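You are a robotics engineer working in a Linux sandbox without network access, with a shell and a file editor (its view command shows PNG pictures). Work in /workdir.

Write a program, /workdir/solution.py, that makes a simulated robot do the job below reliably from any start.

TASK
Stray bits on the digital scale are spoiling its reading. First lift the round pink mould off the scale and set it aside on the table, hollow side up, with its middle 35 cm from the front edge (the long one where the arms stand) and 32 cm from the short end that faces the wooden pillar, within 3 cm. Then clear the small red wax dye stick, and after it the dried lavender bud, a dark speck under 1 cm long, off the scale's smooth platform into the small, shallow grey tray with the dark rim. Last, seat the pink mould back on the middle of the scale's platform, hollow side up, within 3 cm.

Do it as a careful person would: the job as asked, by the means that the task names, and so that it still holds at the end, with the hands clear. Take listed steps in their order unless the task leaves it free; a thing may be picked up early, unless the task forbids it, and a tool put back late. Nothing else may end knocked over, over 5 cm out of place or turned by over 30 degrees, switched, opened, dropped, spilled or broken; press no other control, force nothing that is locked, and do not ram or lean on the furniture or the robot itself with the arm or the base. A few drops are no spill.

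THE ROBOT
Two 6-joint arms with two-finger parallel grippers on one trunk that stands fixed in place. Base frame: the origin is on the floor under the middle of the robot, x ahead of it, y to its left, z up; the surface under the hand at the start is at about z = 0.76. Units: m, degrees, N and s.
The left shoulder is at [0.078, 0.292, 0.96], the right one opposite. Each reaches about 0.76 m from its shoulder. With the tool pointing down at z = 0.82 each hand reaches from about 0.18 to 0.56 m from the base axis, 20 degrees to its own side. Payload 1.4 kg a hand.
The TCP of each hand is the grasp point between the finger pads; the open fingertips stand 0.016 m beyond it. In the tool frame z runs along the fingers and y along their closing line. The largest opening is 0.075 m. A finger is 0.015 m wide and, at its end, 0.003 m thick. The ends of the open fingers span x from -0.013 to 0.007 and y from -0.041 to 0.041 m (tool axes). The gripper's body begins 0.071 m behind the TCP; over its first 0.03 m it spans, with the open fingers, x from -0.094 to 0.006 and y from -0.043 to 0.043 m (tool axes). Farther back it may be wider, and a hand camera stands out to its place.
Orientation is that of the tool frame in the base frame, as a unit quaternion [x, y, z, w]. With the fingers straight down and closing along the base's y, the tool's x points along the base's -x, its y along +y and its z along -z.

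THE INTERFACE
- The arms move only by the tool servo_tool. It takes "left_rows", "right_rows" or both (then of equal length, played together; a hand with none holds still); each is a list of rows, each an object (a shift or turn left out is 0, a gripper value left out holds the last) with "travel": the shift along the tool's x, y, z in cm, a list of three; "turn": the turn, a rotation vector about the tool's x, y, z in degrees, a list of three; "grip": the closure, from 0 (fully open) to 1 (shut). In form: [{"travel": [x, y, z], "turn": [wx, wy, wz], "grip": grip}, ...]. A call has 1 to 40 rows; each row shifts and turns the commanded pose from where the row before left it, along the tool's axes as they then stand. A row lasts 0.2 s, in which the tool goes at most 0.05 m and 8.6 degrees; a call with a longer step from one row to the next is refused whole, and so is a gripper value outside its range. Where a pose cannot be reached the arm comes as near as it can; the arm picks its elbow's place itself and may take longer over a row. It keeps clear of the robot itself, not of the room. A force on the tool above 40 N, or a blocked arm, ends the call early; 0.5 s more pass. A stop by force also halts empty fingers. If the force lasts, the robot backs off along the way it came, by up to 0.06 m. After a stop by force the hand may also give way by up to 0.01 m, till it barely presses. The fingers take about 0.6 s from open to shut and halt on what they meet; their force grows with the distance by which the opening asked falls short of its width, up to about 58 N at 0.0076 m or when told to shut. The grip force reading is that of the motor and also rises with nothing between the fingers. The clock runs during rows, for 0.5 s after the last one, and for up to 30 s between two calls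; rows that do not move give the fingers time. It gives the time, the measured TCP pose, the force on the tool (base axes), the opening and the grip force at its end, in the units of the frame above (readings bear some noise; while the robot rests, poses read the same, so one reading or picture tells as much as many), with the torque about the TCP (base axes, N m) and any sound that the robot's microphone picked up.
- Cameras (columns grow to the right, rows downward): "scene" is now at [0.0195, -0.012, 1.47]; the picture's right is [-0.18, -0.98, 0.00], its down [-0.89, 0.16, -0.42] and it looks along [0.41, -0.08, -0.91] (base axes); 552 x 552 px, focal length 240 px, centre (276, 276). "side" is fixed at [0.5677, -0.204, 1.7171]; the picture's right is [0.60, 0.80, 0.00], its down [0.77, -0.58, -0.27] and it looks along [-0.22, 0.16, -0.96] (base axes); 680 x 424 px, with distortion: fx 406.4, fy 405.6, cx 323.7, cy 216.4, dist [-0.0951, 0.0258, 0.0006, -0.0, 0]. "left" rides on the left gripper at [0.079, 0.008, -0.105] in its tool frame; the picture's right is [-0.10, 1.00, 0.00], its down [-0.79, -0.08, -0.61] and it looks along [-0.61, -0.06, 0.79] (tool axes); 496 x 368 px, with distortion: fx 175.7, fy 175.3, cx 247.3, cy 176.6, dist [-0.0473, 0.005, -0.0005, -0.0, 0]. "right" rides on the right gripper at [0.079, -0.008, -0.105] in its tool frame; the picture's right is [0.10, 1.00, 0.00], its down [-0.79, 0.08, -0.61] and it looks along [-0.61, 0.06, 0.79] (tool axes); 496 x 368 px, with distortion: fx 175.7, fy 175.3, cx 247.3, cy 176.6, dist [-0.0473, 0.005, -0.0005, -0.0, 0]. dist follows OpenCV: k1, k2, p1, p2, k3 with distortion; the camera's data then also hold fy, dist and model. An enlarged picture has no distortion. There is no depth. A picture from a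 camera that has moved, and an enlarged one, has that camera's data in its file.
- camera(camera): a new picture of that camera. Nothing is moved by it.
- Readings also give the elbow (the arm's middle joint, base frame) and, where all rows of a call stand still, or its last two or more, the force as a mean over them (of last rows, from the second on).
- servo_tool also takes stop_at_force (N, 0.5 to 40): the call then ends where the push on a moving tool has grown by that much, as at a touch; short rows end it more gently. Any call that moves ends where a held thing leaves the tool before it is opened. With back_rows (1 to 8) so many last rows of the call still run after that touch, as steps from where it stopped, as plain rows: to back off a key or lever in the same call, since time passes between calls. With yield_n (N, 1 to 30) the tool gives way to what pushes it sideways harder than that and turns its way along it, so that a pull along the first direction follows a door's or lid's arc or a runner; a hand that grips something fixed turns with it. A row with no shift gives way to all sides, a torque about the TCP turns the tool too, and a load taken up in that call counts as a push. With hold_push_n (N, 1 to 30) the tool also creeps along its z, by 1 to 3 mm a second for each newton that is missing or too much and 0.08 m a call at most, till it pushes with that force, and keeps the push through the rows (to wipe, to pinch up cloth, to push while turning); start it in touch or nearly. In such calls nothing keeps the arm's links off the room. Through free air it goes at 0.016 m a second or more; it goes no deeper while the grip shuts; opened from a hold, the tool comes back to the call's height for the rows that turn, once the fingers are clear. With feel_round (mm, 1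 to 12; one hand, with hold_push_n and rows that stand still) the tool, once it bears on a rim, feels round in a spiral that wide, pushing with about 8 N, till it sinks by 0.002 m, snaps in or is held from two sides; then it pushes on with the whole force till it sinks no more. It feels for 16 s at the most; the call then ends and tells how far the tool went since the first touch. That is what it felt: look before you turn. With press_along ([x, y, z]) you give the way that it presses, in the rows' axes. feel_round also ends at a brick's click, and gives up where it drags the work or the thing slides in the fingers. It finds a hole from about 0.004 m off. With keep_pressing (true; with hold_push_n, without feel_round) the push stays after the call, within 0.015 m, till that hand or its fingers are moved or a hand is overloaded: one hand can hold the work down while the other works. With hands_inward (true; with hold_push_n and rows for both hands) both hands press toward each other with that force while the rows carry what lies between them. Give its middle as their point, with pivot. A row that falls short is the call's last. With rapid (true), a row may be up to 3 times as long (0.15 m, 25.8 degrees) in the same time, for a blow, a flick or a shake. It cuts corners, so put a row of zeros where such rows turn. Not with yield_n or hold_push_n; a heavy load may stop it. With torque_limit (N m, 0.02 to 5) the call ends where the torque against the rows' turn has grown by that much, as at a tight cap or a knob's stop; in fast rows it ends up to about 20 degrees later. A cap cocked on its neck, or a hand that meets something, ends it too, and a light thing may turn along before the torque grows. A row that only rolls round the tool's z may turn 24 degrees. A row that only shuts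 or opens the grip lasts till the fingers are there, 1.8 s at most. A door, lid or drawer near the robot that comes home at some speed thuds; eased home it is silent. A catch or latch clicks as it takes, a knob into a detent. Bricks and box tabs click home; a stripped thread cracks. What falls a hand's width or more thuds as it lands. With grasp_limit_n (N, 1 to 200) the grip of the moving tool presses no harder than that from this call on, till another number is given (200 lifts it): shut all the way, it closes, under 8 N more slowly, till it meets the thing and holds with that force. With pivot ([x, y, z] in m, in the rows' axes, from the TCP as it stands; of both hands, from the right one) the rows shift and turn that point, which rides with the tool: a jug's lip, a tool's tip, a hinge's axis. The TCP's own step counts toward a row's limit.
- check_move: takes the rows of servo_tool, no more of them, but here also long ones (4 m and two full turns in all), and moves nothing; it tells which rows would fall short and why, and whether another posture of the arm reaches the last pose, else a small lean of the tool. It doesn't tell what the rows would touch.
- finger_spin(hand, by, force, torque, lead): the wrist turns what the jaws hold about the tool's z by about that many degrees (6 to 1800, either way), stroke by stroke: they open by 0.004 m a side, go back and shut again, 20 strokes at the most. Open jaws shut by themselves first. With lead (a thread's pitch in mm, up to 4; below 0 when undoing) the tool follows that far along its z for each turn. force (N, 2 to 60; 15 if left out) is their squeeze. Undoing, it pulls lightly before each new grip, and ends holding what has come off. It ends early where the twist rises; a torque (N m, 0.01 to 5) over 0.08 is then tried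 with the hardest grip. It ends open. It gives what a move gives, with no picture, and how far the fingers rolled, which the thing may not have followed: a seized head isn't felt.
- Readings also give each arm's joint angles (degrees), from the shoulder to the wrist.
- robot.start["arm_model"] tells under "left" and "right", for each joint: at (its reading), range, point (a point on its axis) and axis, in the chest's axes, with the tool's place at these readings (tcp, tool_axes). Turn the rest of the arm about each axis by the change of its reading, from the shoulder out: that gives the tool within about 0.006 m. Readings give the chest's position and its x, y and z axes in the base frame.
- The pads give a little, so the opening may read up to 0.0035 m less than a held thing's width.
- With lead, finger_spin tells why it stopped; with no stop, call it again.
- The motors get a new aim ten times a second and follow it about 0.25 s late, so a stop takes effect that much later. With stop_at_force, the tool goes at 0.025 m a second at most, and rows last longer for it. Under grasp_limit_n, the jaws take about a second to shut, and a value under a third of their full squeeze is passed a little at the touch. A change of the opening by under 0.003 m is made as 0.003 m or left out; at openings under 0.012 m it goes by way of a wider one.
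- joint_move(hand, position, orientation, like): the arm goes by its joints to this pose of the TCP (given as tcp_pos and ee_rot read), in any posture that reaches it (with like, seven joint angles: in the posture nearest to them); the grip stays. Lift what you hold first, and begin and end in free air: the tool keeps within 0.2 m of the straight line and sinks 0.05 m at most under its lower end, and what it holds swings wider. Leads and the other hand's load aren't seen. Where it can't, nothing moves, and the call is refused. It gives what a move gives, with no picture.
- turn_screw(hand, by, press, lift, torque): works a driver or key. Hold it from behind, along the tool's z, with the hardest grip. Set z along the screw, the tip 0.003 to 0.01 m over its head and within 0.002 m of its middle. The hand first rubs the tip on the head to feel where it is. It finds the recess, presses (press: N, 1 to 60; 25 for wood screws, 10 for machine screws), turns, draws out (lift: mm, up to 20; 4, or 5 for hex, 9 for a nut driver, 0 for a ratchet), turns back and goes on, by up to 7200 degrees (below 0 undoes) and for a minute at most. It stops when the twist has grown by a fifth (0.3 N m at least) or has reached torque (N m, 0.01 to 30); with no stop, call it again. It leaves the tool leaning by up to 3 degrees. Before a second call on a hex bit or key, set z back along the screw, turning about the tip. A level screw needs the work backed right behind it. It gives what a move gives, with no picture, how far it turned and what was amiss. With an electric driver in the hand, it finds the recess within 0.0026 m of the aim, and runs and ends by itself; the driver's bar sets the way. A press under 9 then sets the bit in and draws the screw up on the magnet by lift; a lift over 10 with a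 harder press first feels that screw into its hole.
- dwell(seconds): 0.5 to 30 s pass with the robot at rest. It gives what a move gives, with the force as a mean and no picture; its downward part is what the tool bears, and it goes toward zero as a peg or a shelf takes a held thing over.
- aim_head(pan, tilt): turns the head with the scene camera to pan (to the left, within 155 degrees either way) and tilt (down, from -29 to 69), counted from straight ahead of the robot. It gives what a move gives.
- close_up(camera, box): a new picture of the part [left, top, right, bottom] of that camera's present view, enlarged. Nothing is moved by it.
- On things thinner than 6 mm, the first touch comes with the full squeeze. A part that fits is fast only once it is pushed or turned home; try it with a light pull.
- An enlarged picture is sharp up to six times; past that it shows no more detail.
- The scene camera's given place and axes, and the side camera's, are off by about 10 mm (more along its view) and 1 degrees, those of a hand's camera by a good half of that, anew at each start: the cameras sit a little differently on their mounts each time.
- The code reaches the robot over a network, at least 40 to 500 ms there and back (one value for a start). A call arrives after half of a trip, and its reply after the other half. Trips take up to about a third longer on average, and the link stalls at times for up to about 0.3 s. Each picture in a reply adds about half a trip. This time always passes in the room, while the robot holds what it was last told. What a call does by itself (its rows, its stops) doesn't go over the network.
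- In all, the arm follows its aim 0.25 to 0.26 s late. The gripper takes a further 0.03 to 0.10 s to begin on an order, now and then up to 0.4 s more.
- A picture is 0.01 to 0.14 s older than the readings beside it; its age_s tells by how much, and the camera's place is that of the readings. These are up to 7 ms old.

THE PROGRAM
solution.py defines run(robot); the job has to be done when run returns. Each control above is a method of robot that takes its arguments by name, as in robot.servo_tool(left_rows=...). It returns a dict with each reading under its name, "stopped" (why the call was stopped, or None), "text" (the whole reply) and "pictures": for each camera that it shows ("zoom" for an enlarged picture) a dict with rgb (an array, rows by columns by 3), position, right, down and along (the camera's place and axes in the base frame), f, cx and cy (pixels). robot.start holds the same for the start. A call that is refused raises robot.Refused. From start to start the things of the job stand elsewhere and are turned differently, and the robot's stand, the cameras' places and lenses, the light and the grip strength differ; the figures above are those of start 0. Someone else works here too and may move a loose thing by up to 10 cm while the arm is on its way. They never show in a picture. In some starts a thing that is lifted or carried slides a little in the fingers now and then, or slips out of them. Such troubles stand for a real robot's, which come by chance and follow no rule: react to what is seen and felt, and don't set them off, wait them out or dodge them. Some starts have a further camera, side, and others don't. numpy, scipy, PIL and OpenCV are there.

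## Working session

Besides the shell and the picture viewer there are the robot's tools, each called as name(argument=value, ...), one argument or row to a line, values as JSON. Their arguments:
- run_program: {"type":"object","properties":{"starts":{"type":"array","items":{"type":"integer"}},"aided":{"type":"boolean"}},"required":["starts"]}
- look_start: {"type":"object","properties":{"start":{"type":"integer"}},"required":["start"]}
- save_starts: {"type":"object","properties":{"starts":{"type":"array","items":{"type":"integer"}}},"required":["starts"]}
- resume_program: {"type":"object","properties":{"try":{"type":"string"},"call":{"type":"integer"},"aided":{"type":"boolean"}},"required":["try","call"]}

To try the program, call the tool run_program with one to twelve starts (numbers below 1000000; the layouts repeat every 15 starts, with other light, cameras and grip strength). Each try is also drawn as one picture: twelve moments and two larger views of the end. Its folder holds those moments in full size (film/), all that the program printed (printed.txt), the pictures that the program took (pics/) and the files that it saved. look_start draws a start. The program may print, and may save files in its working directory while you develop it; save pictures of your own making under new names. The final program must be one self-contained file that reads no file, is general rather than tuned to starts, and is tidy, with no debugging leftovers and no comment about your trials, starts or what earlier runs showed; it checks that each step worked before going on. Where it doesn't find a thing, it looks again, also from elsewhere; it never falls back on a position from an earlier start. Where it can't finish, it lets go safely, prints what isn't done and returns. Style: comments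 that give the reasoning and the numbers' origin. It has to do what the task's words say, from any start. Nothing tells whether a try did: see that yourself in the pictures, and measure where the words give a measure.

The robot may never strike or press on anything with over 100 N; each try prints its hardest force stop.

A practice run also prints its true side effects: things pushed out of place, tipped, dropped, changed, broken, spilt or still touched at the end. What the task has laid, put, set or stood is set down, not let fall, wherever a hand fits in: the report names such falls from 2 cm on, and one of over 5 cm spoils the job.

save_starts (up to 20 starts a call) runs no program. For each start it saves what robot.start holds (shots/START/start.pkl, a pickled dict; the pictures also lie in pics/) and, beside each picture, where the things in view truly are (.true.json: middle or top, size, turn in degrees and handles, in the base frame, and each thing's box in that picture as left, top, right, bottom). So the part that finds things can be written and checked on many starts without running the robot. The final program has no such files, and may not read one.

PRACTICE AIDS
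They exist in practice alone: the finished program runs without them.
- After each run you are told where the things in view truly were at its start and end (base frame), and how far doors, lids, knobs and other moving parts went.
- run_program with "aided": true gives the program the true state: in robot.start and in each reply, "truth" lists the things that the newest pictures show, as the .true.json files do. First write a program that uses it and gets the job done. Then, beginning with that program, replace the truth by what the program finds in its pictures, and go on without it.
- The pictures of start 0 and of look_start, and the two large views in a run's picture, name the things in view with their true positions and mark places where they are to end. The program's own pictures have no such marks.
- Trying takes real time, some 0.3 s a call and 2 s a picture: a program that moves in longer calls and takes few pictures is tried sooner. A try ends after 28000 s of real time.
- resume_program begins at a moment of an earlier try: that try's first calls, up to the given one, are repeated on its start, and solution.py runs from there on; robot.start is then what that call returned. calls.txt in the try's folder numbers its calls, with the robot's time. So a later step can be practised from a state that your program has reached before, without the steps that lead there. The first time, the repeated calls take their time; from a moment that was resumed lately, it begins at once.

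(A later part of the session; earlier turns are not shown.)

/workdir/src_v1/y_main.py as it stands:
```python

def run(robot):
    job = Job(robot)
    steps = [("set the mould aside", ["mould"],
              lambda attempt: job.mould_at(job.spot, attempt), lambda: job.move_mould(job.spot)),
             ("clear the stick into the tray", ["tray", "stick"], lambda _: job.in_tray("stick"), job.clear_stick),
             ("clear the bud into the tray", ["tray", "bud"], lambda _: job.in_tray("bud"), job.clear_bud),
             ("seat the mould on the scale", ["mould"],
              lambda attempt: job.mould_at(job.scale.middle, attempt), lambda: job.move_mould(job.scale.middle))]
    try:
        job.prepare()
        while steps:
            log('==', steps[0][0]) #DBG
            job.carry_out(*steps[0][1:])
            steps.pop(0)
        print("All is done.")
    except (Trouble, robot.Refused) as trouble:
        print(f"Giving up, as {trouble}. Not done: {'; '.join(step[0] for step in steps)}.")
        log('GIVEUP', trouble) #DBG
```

```bash
cd /workdir && sed -n 1,345p src/e_job.py
```

```text
# ---------------------------------------------------------------------------- the job

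@dataclass
class Stance:
    """A pose of the hand, as for facing()."""
    tip: np.ndarray
    yaw: float
    tilt: float

    @property
    def axes(self):
        return facing(self.yaw, self.tilt)

    def moved(self, forward=0.0, up=0.0):
        return Stance(self.tip + about_z(self.yaw) @ [forward, 0, up], self.yaw, self.tilt)


@dataclass
class Grip:
    """How a thing is taken between the fingers."""
    gap: float                  # the opening on the way down
    release: float              # the opening that lets it go
    tip_height: float           # of the fingertips over its underside
    contact_height: float       # of its widest part over the fingertips
    force: float
    held: tuple                 # the openings that are read with it in the fingers

    def stance(self, foot, yaw, tilt):
        """The pose with the pads centred on the thing, so that it hangs level. A pad is 11 mm
        wide at its end, and its forward edge flares by 42 degrees."""
        lean, up = np.radians(tilt), self.contact_height
        front = min(up / max(np.tan(lean), 1e-3),
                    0.011 * np.cos(lean) + (up - 0.011 * np.sin(lean)) * np.tan(np.radians(42) - lean))
        return Stance(foot, yaw, tilt).moved(-(front - up * np.tan(lean)) / 2, self.tip_height)


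# The silicone gives by several millimetres; the bud reads about 2 mm and empty fingers 0.
GRIPS = {"mould": Grip(FULL_GAP, FULL_GAP, 0.006, 0.009, 20, (0.020, 0.0735)),
         "stick": Grip(0.042, 0.028, 0.002, 0.005, 20, (0.006, 0.030)),
         "bud": Grip(0.020, 0.012, 0.0, 0.0015, 10, (0.0008, 0.010))}

# The mould leaves 1 mm a side between the open fingers. They come down this far behind its
# middle, where it is narrower, and then slide forward along its round sides.
RUN_UP = 0.022

# A leaning mould is taken with the hand tilted forward and levelled by tilting it back. At this
# angle either way, the camera or the gripper's body is still 3 cm above the fingertips.
MOST_TILT = 27

# Beside the table's end and turned away, the right arm hides nothing from the scene camera.
PARK = Stance(np.array([0.205, -0.45, 0.915]), -30, 0)
LEFT_PARK = np.array([0.30, 0.45, 0.945])

# Room under the empty hand, and under a load: twice the 10 mm that the hand may hang low.
# Loads go no higher than that, so that one that slips does not fall far.
ROOM_EMPTY, ROOM_LOADED = 0.035, 0.020


class Job:
    def __init__(self, robot):
        self.robot = robot
        self.hand = Hand(robot)
        self.scene = None                     # the scene camera's whole picture
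        self.scene_fix = ()                   # the turn and shift that correct its pose
        self.scale = None
        self.front = None                     # the table's front edge: its inward normal and offset
        self.spot = None                      # where the mould is to be set aside
        self.things = {}                      # by name, where each was last seen
        self.marks = None                     # specks on the table that were there from the start
        self.last_seen = {}                   # the same for those that are lost from sight
        self.holding = None                   # the name of what is in the fingers
        self.taken = None                     # the stance in which it was taken
        self.load = np.zeros((0, 3))          # its outline, in tool axes from the tip
        self.mould_upright = True
        self.bud_released = False             # whether it was last let go in the tray

    # ------------------------------------------------------------------------ looking

    def scene_view(self, middle, reach):
        whole = View(self.scene, *self.scene_fix)
        picture = enlarge(self.robot, "scene", whole.project(cube(middle, reach)), whole.size)
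        return View(picture, *self.scene_fix)

    def locate_scale(self):
        """Find the scale, and correct the scene camera so that it stands level on the table."""
        for pan in (-10, 15, -35):
            self.robot.aim_head(pan=pan, tilt=62)
            self.robot.dwell(seconds=0.5)
            self.scene = self.robot.camera(camera="scene")["pictures"]["scene"]
            whole = View(self.scene)
            rough = search_scale(self.scene_view(whole.hit(whole.centre, TABLE), 0.27))
            if rough is None:
                continue
            guess = Scale(rough.middle, heading(rough.axes[:, 0]))
            fit = refit_scale(self.scene_view(guess.foot, 0.135), guess, guess.middle, 2) or rough
            self.scale = Scale(fit.middle, heading(fit.axes[:, 0]))
            turn = about_z(self.scale.yaw) @ fit.axes.T
            self.scene_fix = (turn, self.scale.middle - turn @ fit.middle)
            log('scale', fit.support, fit.middle * 1000, self.scale.yaw) #DBG
            return
        raise Trouble("the scale is not to be seen")

    def ground(self, point):
        """The height of what lies under a point."""
        if self.scale.off_platform(point) < 0:
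            return PLATFORM
        if "tray" in self.things and self.things["tray"].outside(point) < -0.004:
            return TRAY_FLOOR
        return TABLE

    def grounded(self, view, thing):
        """A thing's distance is known less well than its bearing, so slide it along the line of
        sight until it stands on the platform, in the tray or on the table."""
        if thing is None:
            return None
        pixel = view.project(thing.foot + UP * thing.size[2] / 2)
        places = [at_height(view.hit(pixel, z + thing.overhang + thing.size[2] / 2), z) for z in LEVELS]
        possible = [place for place in places if thing.slope or self.ground(place) == place[2]] or places[-1:]
        return replace(thing, foot=min(possible, key=lambda place: abs(place[2] - thing.bottom)) + UP * thing.overhang)

    def specks(self, view, middle, reach):
        """Specks that lie on open ground at the height of middle."""
        solid = [thing for name, thing in self.things.items() if name in ("mould", "stick")]
        return [speck for speck in find_specks(view, middle, reach)
                if self.ground(speck.foot) == middle[2]
                and (middle[2] == PLATFORM or self.scale.outside(speck.foot) > 0)
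                and all(thing.outside(speck.foot) > 0 for thing in solid)
                and all(apart(speck.foot, mark.foot) > 0.008 for mark in self.marks or [])]

    def spot_in(self, view, name, near, reach):
        """The named thing as one picture shows it, or None."""
        if name == "tray":
            return find_tray(view, near, reach, self.scale, self.things.get("tray"))
        if name == "bud":
            return next(iter(self.specks(view, near, reach)), None)
        mould = find_mould(view, near)
        return mould if name == "mould" else find_stick(view, near, mould)

    def note(self, name, thing):
        if thing is not None:
            self.things[name] = thing
        elif name in self.things:
            self.last_seen[name] = self.things.pop(name)

    def survey(self):
        """Take the hand out of the way and find everything anew with the scene camera."""
        self.park()
        middle = self.scale.world([0.02, -0.13, 0])
        wide, close = self.scene_view(middle, 0.29), self.scene_view(self.scale.foot, 0.135)
        keep('wide', wide); keep('close', close) #DBG
        self.note("tray", self.spot_in(wide, "tray", middle, 0.3))
        for name in ("mould", "stick"):
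            self.note(name, self.grounded(wide, self.spot_in(wide, name, self.scale.middle, 0.3)))
        if "mould" in self.things:
            mould = self.things["mould"]
            self.mould_upright = mould.slope > 0 or hollow_shade(wide, mould) < 0.85
        on_table = self.specks(wide, middle, 0.26)
        if self.marks is None:
            self.marks, on_table = on_table, []
        bud = self.spot_in(close, "bud", self.scale.middle, 0.125)
        if bud is None and "tray" in self.things:
            floor = at_height(self.things["tray"].foot, TRAY_FLOOR)
            bud = self.spot_in(self.scene_view(floor, 0.06), "bud", floor, 0.065)
            keep('trayz', self.scene_view(floor, 0.06)) #DBG
        self.note("bud", bud or next(iter(on_table), None))
        log('SURVEY', {name: show(thing) for name, thing in self.things.items()}, 'marks', len(self.marks)) #DBG
        return wide

    def inspect(self, name, reach):
        """Find a thing with the hand camera where it was last seen, give or take reach."""
        hand, known = self.hand, self.things[name]
        picture = hand.picture(cube(known.foot, reach + known.size[0] / 2))
        seen = self.spot_in(hand.view(picture), name, known.foot, reach + 0.012)
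        keep(name, hand.view(picture), known=known) #DBG
        log('  inspect', name, show(seen), 'was', show(known)) #DBG
        if seen is None or name in ("tray", "bud"):
            return seen
        # Its apparent size tells how high the hand really is.
        rise = self.ground(seen.foot) - seen.foot[2]
        if abs(rise) < (0.015 if name == "mould" else 0.008) and not seen.slope:
            hand.learn_height(rise, 0.0015 if name == "mould" else 0.0025)
            seen = self.spot_in(hand.view(picture), name, known.foot, reach) or seen
        return self.grounded(hand.view(picture), seen)

    def watch_neighbours(self, name):
        """The stick or the bud may have been moved into the fingers' way."""
        middle = at_height(self.things[name].foot, self.ground(self.things[name].foot))
        others = [other for other in ("stick", "bud") if other != name and other in self.things
                  and self.ground(self.things[other].foot) == middle[2]]
        if name != "bud" and others:
            view = self.hand.view(self.hand.picture(cube(middle, 0.1)))
            keep('around', view) #DBG
            for other in others:
                seen = self.grounded(view, self.spot_in(view, other, middle, 0.12))
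                log('  neighbour', other, show(seen), 'was', show(self.things[other])) #DBG
                self.things[other] = seen or self.things[other]

    def search(self, name):
        """Look with the hand camera, from two sides each, where the scene camera may miss a
        thing: where it last was, in the tray, and on and around the scale."""
        known = [thing.foot for thing in (self.last_seen.get(name), self.things.get("tray")) if thing]
        around = self.scale.world([[0, 0, 0], [0, -0.17, 0], [0.12, -0.07, 0], [-0.12, -0.07, 0],
                                   [0.12, 0.05, 0], [-0.12, 0.05, 0], [0, 0.16, 0]])
        for place in [*known, *around]:
            for off in (60, -60):
                # The fingers go a little past the place, so that they do not hide it.
                stance = Stance(at_height(place, PLATFORM + 0.06), self.swing(place) + off, 0).moved(0.02)
                stance.tilt = self.least_tilt(stance.tip, stance.yaw)
                if stance.tilt is None:
                    continue
                self.travel(stance)
                view = self.hand.view(self.hand.picture(cube(at_height(place, TABLE), 0.07)))
                keep('search', view) #DBG
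                for height in LEVELS if name == "bud" else (TABLE,):
                    seen = self.spot_in(view, name, at_height(place, height), 0.08)
                    log(' search', name, show(seen)) #DBG
                    if seen is not None:
                        return self.note(name, self.grounded(view, seen) if name in ("mould", "stick") else seen)

    # ------------------------------------------------------------------------ moving about

    def obstacles(self, *but):
        return [self.scale] + [thing for name, thing in self.things.items() if name not in but]

    def swing(self, point):
        """The heading in which the arm stretches out to a point."""
        return heading(point - self.hand.linkage.point[0])

    def stretch(self, point):
        return apart(point, self.hand.linkage.point[0])

    def cramp(self, tip, axes):
        """How much too near the shoulder a pose is. The wrist lies 24 cm behind the tip, and the
        elbow folds no farther than to bring it within 20 cm."""
        return 0.2 - self.stretch(tip - 0.24 * axes[:, 2])

    def least_tilt(self, tip, yaw, tilt=0):
        """The arm reaches farther the more its fingers lean outward."""
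        return next((t for t in range(tilt, 45, 3) if self.hand.reaches(tip, facing(yaw, t))), None)

    def waypoints(self):
        """A grid on the table around the scale, clear of the shoulder and 8 cm inside the front edge."""
        grid = self.scale.world(np.mgrid[-0.195:0.16:0.03, -0.39:0.1:0.03, :1].reshape(3, -1).T)
        return [point for point in grid if self.stretch(point) > 0.28 and point @ self.front[0] > self.front[1] + 0.08]

    def route(self, start, end):
        """The corners of the way for a load. One that slips over flat, bare ground lands as it
        hangs, but an edge or another thing may tip it over, and the panel has buttons. So a
        centimetre over any of these counts as much as a detour of 12 cm."""
        radius = self.things[self.holding].size[0] / 2 + 0.008
        # No farther out than its ends, for the arm's reach and the clutter at the table's back.
        limit = max(self.stretch(start), self.stretch(end))
        nodes = np.array([start, end, *(point for point in self.waypoints() if self.stretch(point) < limit)])
        points = np.linspace(nodes[:, None], nodes[None], 30)
        risk = 1.0 * ((self.scale.off_platform(points) > -0.015) & (self.scale.outside(points) < radius))
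        risk += self.scale.panel.outside(points) < radius
        for name, weight in (("stick", 1), ("mould", 1), ("tray", 0.3)):    # the tray is low and broad
            if name in self.things and name != self.holding and self.things[name].outside(end) > 0:
                risk += weight * (self.things[name].outside(points) < radius)
        length = np.linalg.norm((points[-1] - points[0])[..., :2], axis=-1)
        # Each leg costs 3 cm, which keeps the corners few.
        before = dijkstra(length * (1 + 12 * risk.mean(axis=0)) + 0.03, indices=1, return_predecessors=True)[1]
        way = [0]
        while way[-1] != 1:
            way.append(before[way[-1]])
        log(' route', *[(node - self.scale.middle)[:2] * 1000 for node in nodes[way]]) #DBG
        return nodes[way]

    def travel(self, stance):
        """Go to a stance, or as low over it as leaves room, over all that stands in the way."""
        hand = self.hand
        shape = np.vstack([hand_shape(hand.gap), self.load if self.holding else np.zeros(3)])
        room = ROOM_LOADED if self.holding else ROOM_EMPTY
        corners = np.array([hand.tip, stance.tip])
        if self.holding and apart(*corners) > 0.08:
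            corners = self.route(*corners)
        run = np.r_[0, np.cumsum(np.linalg.norm(np.diff(corners, axis=0), axis=1) + 1e-6)]
        # Headings count from the arm's own, so that the wrist never rolls the long way round.
        leans = [(wrapped(yaw_of(hand.axes) - self.swing(hand.tip)), tilt_of(hand.axes)),
                 (wrapped(stance.yaw - self.swing(stance.tip)), stance.tilt)]
        count = int(max(run[-1] / 0.02, abs(leans[1][0] - leans[0][0]) / 5.5)) + 2
        tips = np.column_stack([np.interp(np.linspace(0, run[-1], count), run, values) for values in corners.T])
        turns = [facing(self.swing(tip) + off, tilt) for tip, (off, tilt) in zip(tips, np.linspace(*leans, count))]
        for tip, axes in zip(tips[1:-1], turns[1:-1]):
            tip += about_z(self.swing(tip))[:, 0] * max(0, self.cramp(tip, axes))
        for tip, axes in zip(tips, turns):
            points = tip + shape @ axes.T
            tops = np.max([np.where(thing.outside(points) < 0.012, thing.top, TABLE)
                           for thing in self.obstacles(self.holding)], axis=0)
            tip[2] += max(0, np.max(tops + room - points[:, 2]))
        # Climb and sink by 15 mm a step at most.
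        distance = np.abs(np.subtract.outer(np.arange(count), np.arange(count)))
        tips[:, 2] = np.max(tips[:, 2] - 0.015 * distance, axis=1)
        log(' travel', tips[0] * 1000, tips[-1] * 1000, 'yaw %.0f tilt %.0f' % (stance.yaw, stance.tilt), 'top %.0f' % (1000 * tips[:, 2].max())) #DBG
        hand.lift(tips[0, 2])
        hand.go(zip(tips[1:], turns[1:]), 0.026)

    def room(self, name, stance, gap):
        """The least room that the hand has beside other things when it is at the named one."""
        things = [thing for thing in self.obstacles(name) if thing is not self.scale or stance.tip[2] < PLATFORM]
        return min(clearance(stance.moved(-back).tip, stance.axes, gap, things)
                   for back in ((0, RUN_UP / 2, RUN_UP) if name == "mould" else (0,)))

    def choose(self, name, options, gap, hover, least=0):
        """The best of the options (cost, place of the thing, yaw) for a stance at it: one that
        the arm reaches, also from hover above, with little tilt and with room for the hand."""
        best = (np.inf, None)
        for cost, foot, yaw in sorted(options, key=lambda option: option[0]):
            if cost >= best[0]:
                break
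            tilt = self.least_tilt(foot + UP * hover, yaw, least)
            if tilt is None or self.holding == "mould" and tilt > least + 3:
                continue
            stance = GRIPS[name].stance(foot, yaw, tilt)
            if not self.hand.reaches(stance.moved(-RUN_UP * (name == "mould")).tip, stance.axes):
                continue
            # 5 for each millimetre that the room falls short of 8, and 20 more for each below 3.
            missing = np.maximum(0, np.array([0.008, 0.003]) - self.room(name, stance, gap))
            cost += tilt - least + missing @ [5000, 20000]
            if cost < best[0]:
                best = (cost, stance)
        if best[1] is None:
            raise Trouble(f"the arm does not reach the place for the {name}")
        log(' choose', name, 'cost %.0f' % best[0], best[1].tip * 1000, 'yaw %.0f' % best[1].yaw, best[1].tilt) #DBG
        return best[1]

    # ------------------------------------------------------------------------ getting ready

    def park_left(self):
        tip, axes = read_pose(self.robot.start, "left")
        self.robot.servo_tool(left_rows=rows_between((tip, axes), (LEFT_PARK, axes), 0.03)[:40])

    def calibrate_fingers(self):
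        """The fingertips are seen against the table 9 cm ahead of them, which must be bare."""
        self.hand.set_gap(FULL_GAP)
        places = [np.array([x, y, 0.9]) for x in (0.22, 0.29, 0.36) for y in (-0.32, -0.24, -0.16)]

        def clutter(tip):
            behind = tip + np.array([[x, y, 0] for x in (0.05, 0.09, 0.13) for y in (-0.08, 0.08)])
            return -min(min(thing.outside(behind).min(), 0.05) for thing in self.obstacles())

        for tip in sorted(places, key=clutter)[:4]:
            self.travel(Stance(tip, 0, 0))
            if self.hand.find_own_tips():
```

```bash
cd /workdir && sed -n 345,660p src/e_job.py; cat src/y_main.py
```

```text
            if self.hand.find_own_tips():
                return
        raise Trouble("the hand camera does not show the fingertips")

    def calibrate_arm(self, along):
        """Look at the scale from its panel's end in several postures. The same pictures show the
        table's front edge; the robot's base can overhang it, so some are low and from far in.
        Returns the edge's place in the direction along."""
        fits, front = 0, []
        for number, (x, y, z, yaw, tilt) in enumerate((
                (-0.045, -0.07, 0.07, 90, 8), (-0.02, -0.05, 0.08, 65, 16), (0.045, -0.075, 0.055, 95, 22),
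                (0.0, -0.09, 0.05, 110, 20), (0.08, -0.1, 0.04, 100, 26), (-0.05, -0.09, 0.05, 75, 10))):
            if number >= 3 and fits >= 2 and front:
                break
            tip, yaw = self.scale.middle + about_z(self.scale.yaw) @ [x, y, z], self.scale.yaw + yaw
            tilt = self.least_tilt(tip, yaw, tilt)
            if tilt is None:
                continue
            self.travel(Stance(tip, yaw, tilt))
            picture = self.hand.picture()
            keep('calib', self.hand.view(picture)) #DBG
            if self.hand.learn_from_scale(picture, self.scale):
                fits += 1
                edge = find_table_edge(self.hand.view(picture), self.scale.middle, heading(-along), [0], self.obstacles())
                front += [edge[1] @ along] if edge else []
                log('front', edge and (edge[1] - self.scale.middle) * 1000) #DBG
        if not front:
            raise Trouble("the hand camera does not show " + ("the table's front edge" if fits else "the scale"))
        return np.median(front)

    def prepare(self):
        self.park_left()
        self.hand.go([(PARK.tip, PARK.axes)], 0.03)
        self.locate_scale()
        # The pillar stands off the table's right end.
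        end = find_table_edge(self.survey(), self.scale.middle, -90, np.arange(-15, 15.1, 1), self.obstacles())
        if end is None:
            raise Trouble("the table's short end is not to be seen")
        self.calibrate_fingers()
        inward, along = -end[0], np.cross(UP, end[0])
        front = self.calibrate_arm(along)
        self.front = (along, front)
        self.spot = at_height(along * (front + FROM_FRONT) + inward * (end[1] @ inward + FROM_END), TABLE)
        log('SPOT from scale', (self.spot - self.scale.middle) * 1000) #DBG

    # ------------------------------------------------------------------------ taking and placing

    def headings(self, name, thing):
        """Options for the hand at a thing. The mould is best taken in the arm's own direction,
        in which moves forward and down cause no sideways lag, and the long things across their
        width; the jaws turn them the rest of the way. A leaning mould fits between the fingers
        only across its slope."""
        if name == "mould" and thing.slope:
            return [(abs(off) * 2 + price, thing.foot, thing.downhill + side + off)
                    for side, price in ((180, 0), (0, 15)) for off in (0, -8, 8, -16, 16)]
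        if name == "mould":
            return [(abs(off) / 3, thing.foot, self.swing(thing.foot) + off) for off in range(-90, 91, 15)]
        limit, price = (30, 1.0) if name == "stick" else (75, 0.4)
        return [(abs(off) * price + abs(wrapped(yaw + off - self.swing(thing.foot))) / 15, thing.foot, yaw + off)
                for yaw in (thing.yaw, thing.yaw + 180) for off in range(-limit, limit + 1, 15)]

    def approach(self, name, least_tilt):
        """Bring the open fingers to just above a thing, looking at it from high and from low. If
        it or a neighbour has been moved, plan anew. Returns the stance for gripping it."""
        hand, grip = self.hand, GRIPS[name]
        back = RUN_UP if name == "mould" else 0
        for _ in range(4):
            planned = self.things[name]
            tilt = max(least_tilt, min(int(planned.slope), MOST_TILT) if name == "mould" else 0)
            stance = self.choose(name, self.headings(name, planned), grip.gap, 0.045, tilt)
            room = self.room(name, stance, grip.gap)
            self.travel(stance.moved(-back, 0.04))
            hand.set_gap(grip.gap)
            for reach in (0.1, 0.02):
                seen = self.inspect(name, reach)
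                if seen is None:
                    raise Trouble(f"the {name} is not where it was")
                self.things[name] = seen
                turned = wrapped(2 * (seen.yaw - planned.yaw)) / 2 if name == "stick" or seen.slope else 0
                aligned = grip.stance(seen.foot, stance.yaw + turned, stance.tilt)
                self.watch_neighbours(name)
                crowded = self.room(name, aligned, grip.gap) < min(0.005, room - 0.003)
                tipped = abs(min(seen.slope, 45) - min(planned.slope, 45)) > 15
                if apart(seen.foot, planned.foot) > 0.02 or abs(turned) > 15 or tipped or crowded:
                    break
                if reach == 0.02:
                    return aligned
                hand.lower(at_height(aligned.moved(-back).tip, seen.top + 0.009), aligned.axes)
        raise Trouble(f"the {name} keeps moving")

    def sink(self, stance):
        """Bring the open fingers down beside a thing."""
        if self.hand.lower(stance.tip, stance.axes) and self.hand.tip[2] > stance.tip[2] + 0.003:
            raise Trouble("a finger has landed on something")

    def close_on(self, name, stance):
        hand, thing = self.hand, self.things[name]
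        hand.squeeze(GRIPS[name].force)
        self.holding, self.taken = name, stance
        outline = thing.world(np.zeros((1, 3)) if name == "bud" else rounded_shape(thing.size)[::5])
        self.load = (outline - hand.tip) @ hand.axes
        self.check_hold()

    def has_hold(self):
        """Fingers that have lost their load press with no force until they have shut."""
        if self.holding is None:
            return False
        low, high = GRIPS[self.holding].held
        return low < self.hand.gap < high and self.hand.force > 2

    def check_hold(self):
        if not self.has_hold():
            raise Trouble(f"the {self.holding} is not in the fingers")

    def set_down(self, stance):
        """Lower the load until the ground bears it, let go and rise clear."""
        hand, name = self.hand, self.holding
        self.check_hold()
        # What was taken leaning may still hang askew, and so lower.
        hang = -np.min(self.load @ stance.axes[2])
        stance = stance.moved(up=max(0, self.ground(stance.tip) + hang - stance.tip[2]))
        borne = hand.lower(stance.tip, stance.axes, beyond=0.012)
        log(' set down', borne, (hand.tip - stance.tip) * 1000) #DBG
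        hand.set_gap(max(GRIPS[name].release, min(hand.gap + 0.009, FULL_GAP)))
        middle = hand.tip + hand.axes @ self.load.mean(axis=0)
        self.things[name] = Thing(at_height(middle, self.ground(middle)), stance.yaw, self.things[name].size)
        self.holding = None
        if name == "mould":
            hand.nudge(stance.moved(-RUN_UP, 0.015).tip - stance.tip)
        hand.lift(stance.tip[2] + 0.03)

    def take_mould(self, least_tilt):
        """Returns the mould as it lay, and the stance in which it was taken."""
        hand, grip = self.hand, GRIPS["mould"]
        stance = self.approach("mould", least_tilt)
        # One that stands steeply is narrower toward its top, so the fingers run up from there.
        steep = self.things["mould"].slope > 30
        run_up = (0, RUN_UP) if steep else (-RUN_UP, 0)
        self.sink(stance.moved(*run_up).moved(up=0.002))
        seen = self.inspect("mould", 0.02)
        if seen is None or apart(seen.foot, self.things["mould"].foot) > (0.015 if steep else 0.008):
            raise Trouble("the mould is not where it was")
        self.things["mould"], stance = seen, grip.stance(seen.foot, stance.yaw, stance.tilt)
        hand.creep(stance.moved(*run_up).tip, stance.axes, (0.003 if steep else 0.006, 0.0007, 0.005))
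        if steep:
            stance = stance.moved(up=-0.005)                        # well past its widest part
            self.sink(stance)
        else:
            hand.creep(stance.tip, stance.axes, (0.002, 0.001, 0.003))
        self.close_on("mould", stance)
        return seen, stance

    def move_mould(self, place):
        # It stays level only if the hand keeps its tilt, so that must do for both ends of the way.
        options = self.headings("mould", Thing(place, 0, MOULD))
        mould, stance = self.take_mould(self.choose("mould", options, FULL_GAP, 0.04).tilt)
        tilt = stance.tilt
        if mould.slope:
            # The hand can tilt back only near the shoulder, so it is first laid flat there.
            tilt = int(np.clip(tilt + mould.slope * np.cos(np.radians(mould.downhill - stance.yaw)), -MOST_TILT, MOST_TILT))
            options = [(100 * apart(point, mould.foot) + abs(off) / 3, point, self.swing(point) + off)
                       for point in self.waypoints() for off in (0, -30, 30)
                       if all(thing.outside(point) > 0.07 for thing in self.obstacles("mould"))]
        final = replace(self.choose("mould", options, FULL_GAP, 0.03, tilt), tilt=tilt)
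        self.travel(final)
        self.set_down(final)

    def into_tray(self, name, options, tilt):
        """Carry the load over the tray, look where the tray is now, and set the load down."""
        for _ in range(4):
            planned = self.things["tray"]
            stance = self.choose(name, options(planned), GRIPS[name].release, 0.035, tilt)
            # From farther on and higher up, the fingers hide less of it.
            for lookout in (stance.moved(up=0.025), stance.moved(0.04, 0.045)):
                self.travel(lookout)
                self.check_hold()
                seen = self.inspect("tray", 0.07)
                if seen is not None:
                    break
            else:
                raise Trouble("the tray is not where it was")
            self.things["tray"] = seen
            if "stick" in self.things and name == "bud":
                self.note("stick", self.inspect("stick", 0.05) or self.things["stick"])
            if apart(seen.foot, planned.foot) < 0.015 and abs(wrapped(2 * (seen.yaw - planned.yaw))) < 30:
                close_by = [option for option in options(seen) if abs(wrapped(option[2] - stance.yaw)) < 20]
                stance = self.choose(name, close_by, GRIPS[name].release, 0.02, stance.tilt)
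                if apart(self.hand.tip, stance.tip) > 0.012:
                    self.travel(stance.moved(up=0.025))
                self.hand.creep(at_height(stance.tip, self.hand.tip[2]), stance.axes, (0.003, 0.002, 0.008))
                return self.set_down(stance)
        raise Trouble("the tray keeps moving")

    def clear_stick(self):
        hand = self.hand

        def places(tray):
            """Lengthwise, a little toward the corner farthest from the robot: that leaves room
            for the bud where the scene camera can see it."""
            local = tray.local(self.hand.linkage.point[0])
            foot = at_height(tray.world(-np.sign(local) * [0.006, 0.005, 0]), TRAY_FLOOR)
            return [(abs(wrapped(yaw - self.swing(foot))) / 10, foot, yaw) for yaw in (tray.yaw, tray.yaw + 180)]

        least = self.choose("stick", places(self.things["tray"]), GRIPS["stick"].release, 0.04).tilt
        stance = self.approach("stick", least)
        hand.creep(at_height(stance.tip, hand.tip[2]), stance.axes, (0.003, 0.002, 0.006))
        # The fingers pass over the bud if it lies where they shut.
        bud = self.things.get("bud")
        if bud and min(clearance(stance.tip, stance.axes, gap, [bud]) for gap in (0.02, 0.03, 0.04)) < 0.004:
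            stance = stance.moved(up=BUD[2])
        self.sink(stance)
        self.close_on("stick", stance)
        self.into_tray("stick", places, stance.tilt)

    def clear_bud(self):
        hand, grip = self.hand, GRIPS["bud"]

        def places(tray):
            """Wherever in the tray the bud and the fingers have the most room."""
            spots = tray.world([[x, y, TRAY_FLOOR - TABLE] for x in np.linspace(-0.033, 0.033, 12)
                                for y in np.linspace(-0.018, 0.018, 10)])
            room = -tray.outside(spots) - (TRAY[0] - TRAY_INSIDE[0]) / 2
            if "stick" in self.things:
                room = np.minimum(room, self.things["stick"].outside(spots))
            return [(3000 * (room.max() - room[i]) + abs(wrapped(yaw - self.swing(spots[i]))) / 15, spots[i], yaw)
                    for i in np.argsort(-room)[:4] for yaw in tray.yaw + np.arange(0, 360, 90)]

        stance = self.approach("bud", 3)
        for _ in range(3):
            hand.creep(at_height(stance.tip, hand.tip[2]), stance.axes, (0.0015, 0.0015, 0.006))
            # The bud is 3 mm high, so the fingertips must rest on the ground as they shut.
            if not hand.lower(stance.tip, stance.axes, beyond=0.012, lean=0.004) or hand.tip[2] > stance.tip[2] + 0.008:
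                raise Trouble("the fingers do not find the ground at the bud")
            hand.learn_height(stance.tip[2] - hand.tip[2], 0.0007)
            seen = self.inspect("bud", 0.015)
            if seen is None:                                        # hidden by a finger
                break
            self.things["bud"], stance = seen, grip.stance(seen.foot, stance.yaw, stance.tilt)
            miss = (stance.tip - hand.tip) @ about_z(stance.yaw)
            log(' bud miss', miss * 1000) #DBG
            if abs(miss[0]) < 0.003 and abs(miss[1]) < 0.005:
                break
            hand.lift(stance.tip[2] + 0.018)
        self.bud_released = False
        self.close_on("bud", stance)
        self.into_tray("bud", places, 3)
        self.bud_released = True

    def let_go(self):
        """After trouble: put back what is still held, and open the fingers."""
        try:
            if self.has_hold():
                self.travel(self.taken)
                self.set_down(self.taken)
        except (Trouble, self.robot.Refused) as trouble:
            print(f"While putting the {self.holding} back: {trouble}.")
        self.holding = None
        self.hand.set_gap(min(self.hand.gap + 0.012, FULL_GAP))
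        self.hand.lift(min(self.hand.tip[2] + 0.035, PLATFORM + 0.06))

    def park(self):
        if np.linalg.norm(self.hand.tip - PARK.tip) > 0.04:
            self.travel(PARK)

    def withdraw(self):
        """Leave the hand empty and clear of everything."""
        try:
            if self.holding:
                self.let_go()
            if self.scale:
                self.park()
        except (Trouble, self.robot.Refused) as trouble:
            print(f"The hand is not parked, as {trouble}.")

    # ------------------------------------------------------------------------ the steps

    def mould_at(self, place, attempt):
        """It is set down again if it is over 15 mm off, which is half of what is allowed. After
        two tries, 22 mm will do."""
        if not self.mould_upright:
            raise Trouble("the mould lies hollow side down")
        foot = self.things["mould"].foot
        return foot[2] == place[2] and apart(foot, place) < (0.015 if attempt < 2 else 0.022)

    def in_tray(self, name):
        thing = self.things[name]
        ends = thing.world([[way * thing.size[0] / 2, 0, 0] for way in (-1, 1)])
        return self.things["tray"].outside(ends).max() < -0.002

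    def carry_out(self, needs, done, act):
        """Act and look until a step is done. Each new try starts from where things are then."""
        for attempt in range(9):
            for name in needs:
                if name not in self.things:
                    self.search(name)
                if name not in self.things:
                    if name == "bud" and self.bud_released:
                        return print("The bud was let go in the tray and is nowhere else to be seen.")
                    raise Trouble(f"the {name} is not to be found")
            if done(attempt):
                return
            if attempt < 8:
                try:
                    act()
                except (Trouble, self.robot.Refused) as trouble:
                    print(f"Looking again, as {trouble}.")
                    log('TROUBLE', trouble) #DBG
                    self.let_go()
                self.survey()
        raise Trouble("eight tries were not enough")



def run(robot):
    job = Job(robot)
    # Each step: its name, the things that it needs in sight, when it is done, and how to do it.
    steps = [("set the mould aside", ["mould"],
              lambda attempt: job.mould_at(job.spot, attempt), lambda: job.move_mould(job.spot)),
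             ("clear the stick into the tray", ["tray", "stick"], lambda _: job.in_tray("stick"), job.clear_stick),
             ("clear the bud into the tray", ["tray", "bud"], lambda _: job.in_tray("bud"), job.clear_bud),
             ("seat the mould on the scale", ["mould"],
              lambda attempt: job.mould_at(job.scale.middle, attempt), lambda: job.move_mould(job.scale.middle)),
             ("see that stick and bud have stayed in the tray", ["tray", "stick", "bud"],
              lambda _: job.in_tray("stick") and job.in_tray("bud"),
              lambda: job.clear_bud() if job.in_tray("stick") else job.clear_stick())]
    try:
        job.prepare()
        while steps:
            log('==', steps[0][0]) #DBG
            job.carry_out(*steps[0][1:])
            steps.pop(0)
        print("All is done.")
    except (Trouble, robot.Refused) as trouble:
        print(f"Giving up, as {trouble}. Not done: {'; '.join(step[0] for step in steps)}.")
        log('GIVEUP', trouble) #DBG
    job.withdraw()
```

```bash
cd /workdir && cat src/b_see.py
```

```text
# ---------------------------------------------------------------------------- seeing the scale

def scale_edges():
    """Points on the scale's clear edges, from the platform's middle, with each edge's direction
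    (counter-clockwise from above) and kind: 1 round the light display, -1 round the dark field
    that holds it, 0 round the platform. The figures are millimetres; the panel slopes by 40 deg."""
    def panel(across, down):
        return np.array([across, -114.2 - down * 0.766, -17.0 - down * 0.643])

    def ring(corners, counts, trim, kind):
        for a, b, count in zip(corners, corners[1:] + corners[:1], counts):
            inward = (b - a) * trim / np.linalg.norm(b - a)
            yield a + inward, b - inward, count, kind

    x, y = 1000 * PLATFORM_HALF
    display = [panel(-32.35, 8.75), panel(8.2, 8.75), panel(8.2, -8.75), panel(-32.35, -8.75)]
    platform = [np.array([i * x, j * y, 0]) for i, j in ((-1, -1), (1, -1), (1, 1), (-1, 1))]
    lines = [*ring(display, (8, 4, 8, 4), 3, 1), *ring(platform, (20, 28, 20, 28), 5, 0),
             (panel(-56, 15.9), panel(26, 15.9), 14, -1), (panel(26, -15.9), panel(-56, -15.9), 14, -1),
             (panel(-66.1, -7), panel(-66.1, 7), 5, -1), (panel(41.6, 2), panel(41.6, -2), 3, -1)]
    points = np.vstack([np.linspace(a, b, count) for a, b, count, _ in lines]) / 1000
    along = np.vstack([[(b - a) / np.linalg.norm(b - a)] * count for a, b, count, _ in lines])
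    return points, along, np.hstack([[kind] * count for _, _, count, kind in lines])


EDGE_POINTS, EDGE_ALONG, EDGE_KIND = scale_edges()
DISPLAY = EDGE_POINTS[EDGE_KIND == 1]


def find_displays(view):
    """Outlines of light, convex holes in dark patches; the greenest, likeliest display first."""
    grey = view.rgb.mean(axis=2)
    found = []
    for share in (0.5, 0.62):
        dark = (grey < share * np.percentile(grey, 80)).astype(np.uint8)
        outlines, family = cv2.findContours(dark, cv2.RETR_CCOMP, cv2.CHAIN_APPROX_NONE)
        for outline, links in zip(outlines, [] if family is None else family[0]):
            area = cv2.contourArea(outline)
            if links[3] >= 0 and area > max(40, 0.85 * cv2.contourArea(cv2.convexHull(outline))):
                inside = cv2.drawContours(np.zeros_like(dark), [outline], 0, 1, -1) > 0
                red, green, blue = np.log(np.median(view.rgb[inside], axis=0) + 8)
                found.append((green - (red + blue) / 2, outline[:, 0].astype(float)))
    return [outline for _, outline in sorted(found, key=lambda item: -item[0])]


def match_edges(view, points, along, kind, reach):
    """Search across each expected edge, reach pixels either way, for the real one."""
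    pixels = view.project(points)
    tangent = view.project(points + 0.001 * along) - pixels
    tangent /= np.linalg.norm(tangent, axis=1, keepdims=True) + 1e-9
    normal = tangent @ [[0, 1], [-1, 0]]
    steps = np.arange(-reach - 2, reach + 2.01, 0.5)
    line = pixels[:, None] + steps[:, None] * normal[:, None]
    colours = sum(view.colours(line + side * tangent[:, None]) for side in (-1.5, 0, 1.5)) / 3
    grey, logs = colours.mean(axis=2), np.log(colours + 8)
    green = logs[..., 1] - (logs[..., 0] + logs[..., 2]) / 2
    fall = (grey[:, :-4] - grey[:, 4:]) / (np.median(grey, axis=1, keepdims=True) + 8)
    # The platform may be as bright as the table, but it is greener. Black fingers and red
    # things in front of it make edges that are not its own.
    foreign = ((ndimage.minimum_filter1d(grey, 13) < 62)
               | (ndimage.maximum_filter1d(logs[..., 0] - logs[..., 1], 13) > 0.12))[:, 2:-2]
    rim = np.hypot(fall, 4 * np.maximum(green[:, :-4] - green[:, 4:], 0)) * ~foreign
    strength, steps = np.where(kind[:, None] == 0, rim, kind[:, None] * fall), steps[2:-2]
    best = np.argmax(strength * np.exp(-0.5 * (steps / reach) ** 2), axis=1).clip(1, len(steps) - 2)
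    a, b, c = (strength[np.arange(len(best)), best + i] for i in (-1, 0, 1))
    offset = steps[best] + 0.5 * np.clip(0.5 * (a - c) / np.minimum(a - 2 * b + c, -1e-6), -1, 1)
    good = (b > np.where(kind == 0, 0.05, 0.2)) & (a > 0) & (c > 0) & (np.abs(offset) < reach)
    return pixels + offset[:, None] * normal, normal, good & view.shows(pixels)


@dataclass
class ScaleFit:
    """Where the scale appears to be, how many edge points agree, and the covariance of its
    shift and turn about the pivot that the fit was given."""
    middle: np.ndarray
    axes: np.ndarray
    support: int
    covariance: np.ndarray


def fit_scale(view, scale, display, pivot, doubt):
    """Fit the scale's edges in six degrees of freedom, beginning with its display on the given
    outline. doubt is how far the camera's axes may be off, in degrees."""
    axes = about_z(scale.yaw)
    points = scale.middle + EDGE_POINTS @ axes.T
    anchor = points[EDGE_KIND == 1].mean(axis=0)
    depth = (anchor - view.position) @ view.axes[:, 2]
    first = view.position + depth * view.ray(display.mean(axis=0)) - anchor
    prior = np.r_[[0.03] * 3, np.radians([doubt] * 3)]

    def moved(x, these):
        return pivot + x[:3] + (these - pivot) @ spin(x[3:]).T

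    # The panel's edges are unmistakable and come first; then the search narrows on all edges.
    x = np.r_[first, np.zeros(3)]
    for number, reach in enumerate((0.005, 0.003, 0.008, 0.005, 0.003, 0.0015, 0.0015)):
        use = (EDGE_KIND != 0) | (number >= 2)
        reach = max(2.5, reach * view.f / np.linalg.norm(scale.middle - view.position))
        pixels, normal, good = match_edges(view, moved(x, points[use]),
                                           EDGE_ALONG[use] @ (spin(x[3:]) @ axes).T, EDGE_KIND[use], reach)

        def misfit(x):
            across = np.sum((view.project(moved(x, points[use])) - pixels) * normal, axis=1)
            return np.r_[across[good], 0.5 * x / prior]

        result = least_squares(misfit, x, loss="cauchy", f_scale=max(0.5, reach / 5), x_scale=prior)
        x = result.x
    # Neighbouring edge points err alike, so each counts as good to 1.5 pixels only.
    covariance = 1.5 ** 2 * np.linalg.inv(result.jac.T @ result.jac + np.diag(prior ** -2.0))
    support = int(np.sum(np.abs(result.fun[:-6]) < 0.8))
    return ScaleFit(moved(x, scale.middle), spin(x[3:]) @ axes, support, covariance)


def best_fit(fits):
    """The fit with the most support, if at least half of the 156 edge points agree."""
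    best = None
    for fit in fits:
        if best is None or fit.support > best.support:
            best = fit
        if best.support > 110:
            break
    return best if best and best.support >= 78 else None


def refit_scale(view, scale, pivot, doubt):
    """Fit a scale whose place is roughly known."""
    expected = view.project(scale.middle + DISPLAY @ about_z(scale.yaw).T)
    area = cv2.contourArea(cv2.convexHull(expected.astype(np.float32)))
    displays = [outline for outline in find_displays(view)
                if 0.5 * area < cv2.contourArea(outline.astype(np.float32)) < 2 * area]
    return best_fit(fit_scale(view, scale, outline, pivot, doubt) for outline in displays[:6])


def search_scale(view):
    """Find the scale anywhere: try each outline of the display's size, both ways round."""
    def fits():
        middle = DISPLAY.mean(axis=0)
        for outline in find_displays(view):
            flat = view.hit(outline, PLATFORM + middle[2])[:, :2].astype(np.float32)
            centre, (length, width), yaw = cv2.minAreaRect(flat)
            if length < width:
                length, width, yaw = width, length, yaw + 90
            if 0.032 < length < 0.055 and 0.006 < width < 0.026:
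                for yaw in (yaw, yaw + 180):
                    guess = Scale(np.r_[centre, 0] - about_z(yaw) @ middle, wrapped(yaw))
                    yield fit_scale(view, guess, outline, guess.middle, 3)
    return best_fit(fits())


# ---------------------------------------------------------------------------- seeing red things

def redness(colours):
    """About 0.4 on the mould and the stick and about 0 on the table, whatever the light."""
    red, green = colours[..., 0], colours[..., 1]
    return (red - green) / (red + green + 20)


def is_red(colours):
    """Both have more blue than green in them, unlike the orange things on the table."""
    return (redness(colours) > 0.22) & (colours[..., 2] > colours[..., 1] - 20)


def red_outline(view, mask):
    """The mask's outline to a fraction of a pixel, where it is the thing's own: not where a
    dark finger, another red thing or the picture's border cuts it."""
    outlines = cv2.findContours(mask.astype(np.uint8), cv2.RETR_EXTERNAL, cv2.CHAIN_APPROX_NONE)[0]
    outline = max(outlines, key=len)[:, 0].astype(float)
    normal = (np.roll(outline, -3, axis=0) - np.roll(outline, 3, axis=0)) @ [[0, 1], [-1, 0]]
    normal /= np.linalg.norm(normal, axis=1, keepdims=True) + 1e-9
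    normal *= np.sign(np.sum(normal * (outline - outline.mean(axis=0))))
    every = max(1, len(outline) // 150)
    outline, normal = outline[::every], normal[::every]
    colours = view.colours(outline[:, None] + np.arange(-4, 4.1, 0.5)[:, None] * normal[:, None])
    excess = colours[..., 0] - colours[..., 1]
    share = np.clip((excess - excess[:, -1:]) / (excess[:, :1] - excess[:, -1:] + 1e-6), 0, 1)
    offset = 0.5 * share[:, 1:].sum(axis=1) - 3.25    # half a pixel outward: the rim is shaded
    own = (colours[:, -1].mean(axis=1) > 60) & (excess[:, 0] > 2 * np.abs(excess[:, -1]))
    return (outline + offset[:, None] * normal)[own & view.shows(outline, 5)]


def beyond_hull(points, pixels):
    """How far the pixels lie outside the points' convex hull; negative inside."""
    hull = points[cv2.convexHull(points.astype(np.float32), returnPoints=False)[:, 0]]
    side = np.roll(hull, -1, axis=0) - hull
    length = np.linalg.norm(side, axis=1)
    real = length > 1e-3
    normal = side[real] @ [[0, -1], [1, 0]] / length[real, None]
    return np.max(pixels @ normal.T - np.sum(normal * hull[real], axis=1), axis=1)


def fit_outline(view, outline, guess):
    """Move and turn a thing until its silhouette fits the outline; a level guess stays level. Its
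    height is free, so its apparent size tells its distance. Returns the thing and the misfit in
    metres that 70 % of the outline stay within."""
    shape = rounded_shape(guess.size)
    zoom = view.pixels_per_metre(guess.foot)

    def thing(x):
        fall = about_z(guess.downhill)[:2, 0] * guess.slope + (x[4:] if guess.slope else 0)
        return Thing(guess.foot + x[:3] / 1000, guess.yaw + x[3], guess.size, np.hypot(*fall), heading(fall))

    def misfit(x):
        return np.r_[beyond_hull(view.project(thing(x).world(shape)), outline), x[2] / 30, x[3:] / 100]

    x = np.zeros(6 if guess.slope else 4)
    for tolerance in (0.003 * zoom, 0.7):
        result = least_squares(misfit, x, loss="cauchy", f_scale=tolerance, max_nfev=25, ftol=1e-3)
        x = result.x
    return thing(x), np.percentile(np.abs(result.fun[:len(outline)]), 70) / zoom


def silhouette(view, thing):
    hull = cv2.convexHull(view.project(thing.world(rounded_shape(thing.size))).astype(np.float32))
    return cv2.fillConvexPoly(np.zeros(view.rgb.shape[:2], np.uint8), np.int32(hull.round()), 1) > 0


def red_patches(view, without=None):
    """Masks of the red patches, the largest first, leaving out a known thing's silhouette."""
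    red = ndimage.binary_fill_holes(is_red(view.rgb))
    if without is not None:
        margin = int(2 + 0.002 * view.pixels_per_metre(without.foot))
        red &= ~ndimage.binary_dilation(silhouette(view, without), iterations=margin)
    labels, count = ndimage.label(ndimage.binary_opening(red, iterations=2))
    areas = np.bincount(labels.ravel())
    return [labels == i for i in sorted(range(1, count + 1), key=lambda i: -areas[i])[:6] if areas[i] > 100]


def explains(view, thing, mask):
    """Whether the thing, where it is in view, is red in the picture."""
    inside = silhouette(view, thing) & (view.rgb.max(axis=2) > 75)
    return inside.sum() > 100 and (inside & mask).sum() > 0.6 * inside.sum()


def off_level(thing):
    """How far its apparent size puts it above or below anything that it could lie on."""
    return min(abs(thing.bottom - level) for level in LEVELS)


def hollow_shade(view, mould):
    """The brightness just inside the edge of the mould's hollow as a share of that just outside:
    about 0.6 if the hollow is there, and 1 on the flat underside."""
    ring = np.array([[np.cos(a), np.sin(a), 0] for a in np.radians(np.arange(0, 360, 10))])
    radii = np.array([0.016, 0.0175, 0.019, 0.0225, 0.024, 0.0255])
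    red = view.colours(view.project(mould.world(UP * MOULD[2] + radii[:, None, None] * ring)))[..., 0]
    return red[:3].mean() / red[3:].mean()


def find_mould(view, near):
    """The mould as it appears, level or leaning on something, within 0.5 m of near."""
    for mask in red_patches(view):
        depth = ndimage.distance_transform_edt(mask)
        middle = view.hit(np.argwhere(depth > 0.9 * depth.max()).mean(axis=0)[::-1], near[2] + MOULD[2] / 2)
        zoom = view.pixels_per_metre(middle)
        if apart(middle, near) > 0.5 or depth.max() < 0.018 * zoom:
            continue
        # The stick may touch it in the picture, so only the outline of the wide part counts.
        wide, outline = 0.7 * depth.max(), red_outline(view, mask)
        away = ndimage.map_coordinates(ndimage.distance_transform_edt(depth < wide), outline.T[::-1], order=0)
        outline = outline[away < wide + 0.002 * zoom + 1]
        if len(outline) < 40:
            continue
        foot = at_height(middle, near[2])
        mould, misfit = fit_outline(view, outline, Thing(foot, 0, MOULD))
        # A level mould fits to half a millimetre. Else it may lean; two leans share one outline,
        # and the height of its lowest point and the place of the hollow tell them apart.
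        if misfit + 0.03 * off_level(mould) > 0.0006:
            fits = [fit_outline(view, outline, Thing(foot, 0, MOULD, 55, way)) for way in (0, 90, 180, 270)]
            mould, misfit = min([(mould, misfit - 0.0004), *(fit for fit in fits if 6 < fit[0].slope < 100)],
                                key=lambda fit: fit[1] + 0.03 * off_level(fit[0]) + 0.002 * hollow_shade(view, fit[0]))
        if misfit < 0.0012 and off_level(mould) < 0.03 and explains(view, mould, mask):
            return replace(mould, yaw=mould.downhill)
    return None


def find_stick(view, near, mould):
    """The stick as it appears, lying flat or on edge, within 0.5 m of near."""
    found = []
    for mask in red_patches(view, mould):
        flat = view.hit(np.argwhere(mask)[:, ::-1], near[2] + STICK[2] / 2)[:, :2].astype(np.float32)
        centre, (length, width), yaw = cv2.minAreaRect(flat)
        if length < width:
            length, width, yaw = width, length, yaw + 90
        outline = red_outline(view, mask)
        if apart(centre, near) > 0.5 or len(outline) < 30 or not (0.03 < length < 0.11 and width < 0.06):
            continue
        # On edge and nearer, it has much the same outline as flat, so the height decides.
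        for size, handicap in ((STICK, 0), (STICK[[0, 2, 1]], 0.0002)):
            stick, misfit = fit_outline(view, outline, Thing(at_height(centre, near[2]), yaw, size))
            if misfit < 0.0015 and off_level(stick) < 0.03 and explains(view, stick, mask):
                found.append((misfit + handicap + 0.03 * off_level(stick) + 0.002 * apart(stick.foot, near), stick))
    return min(found, key=lambda item: item[0])[1] if found else None
```

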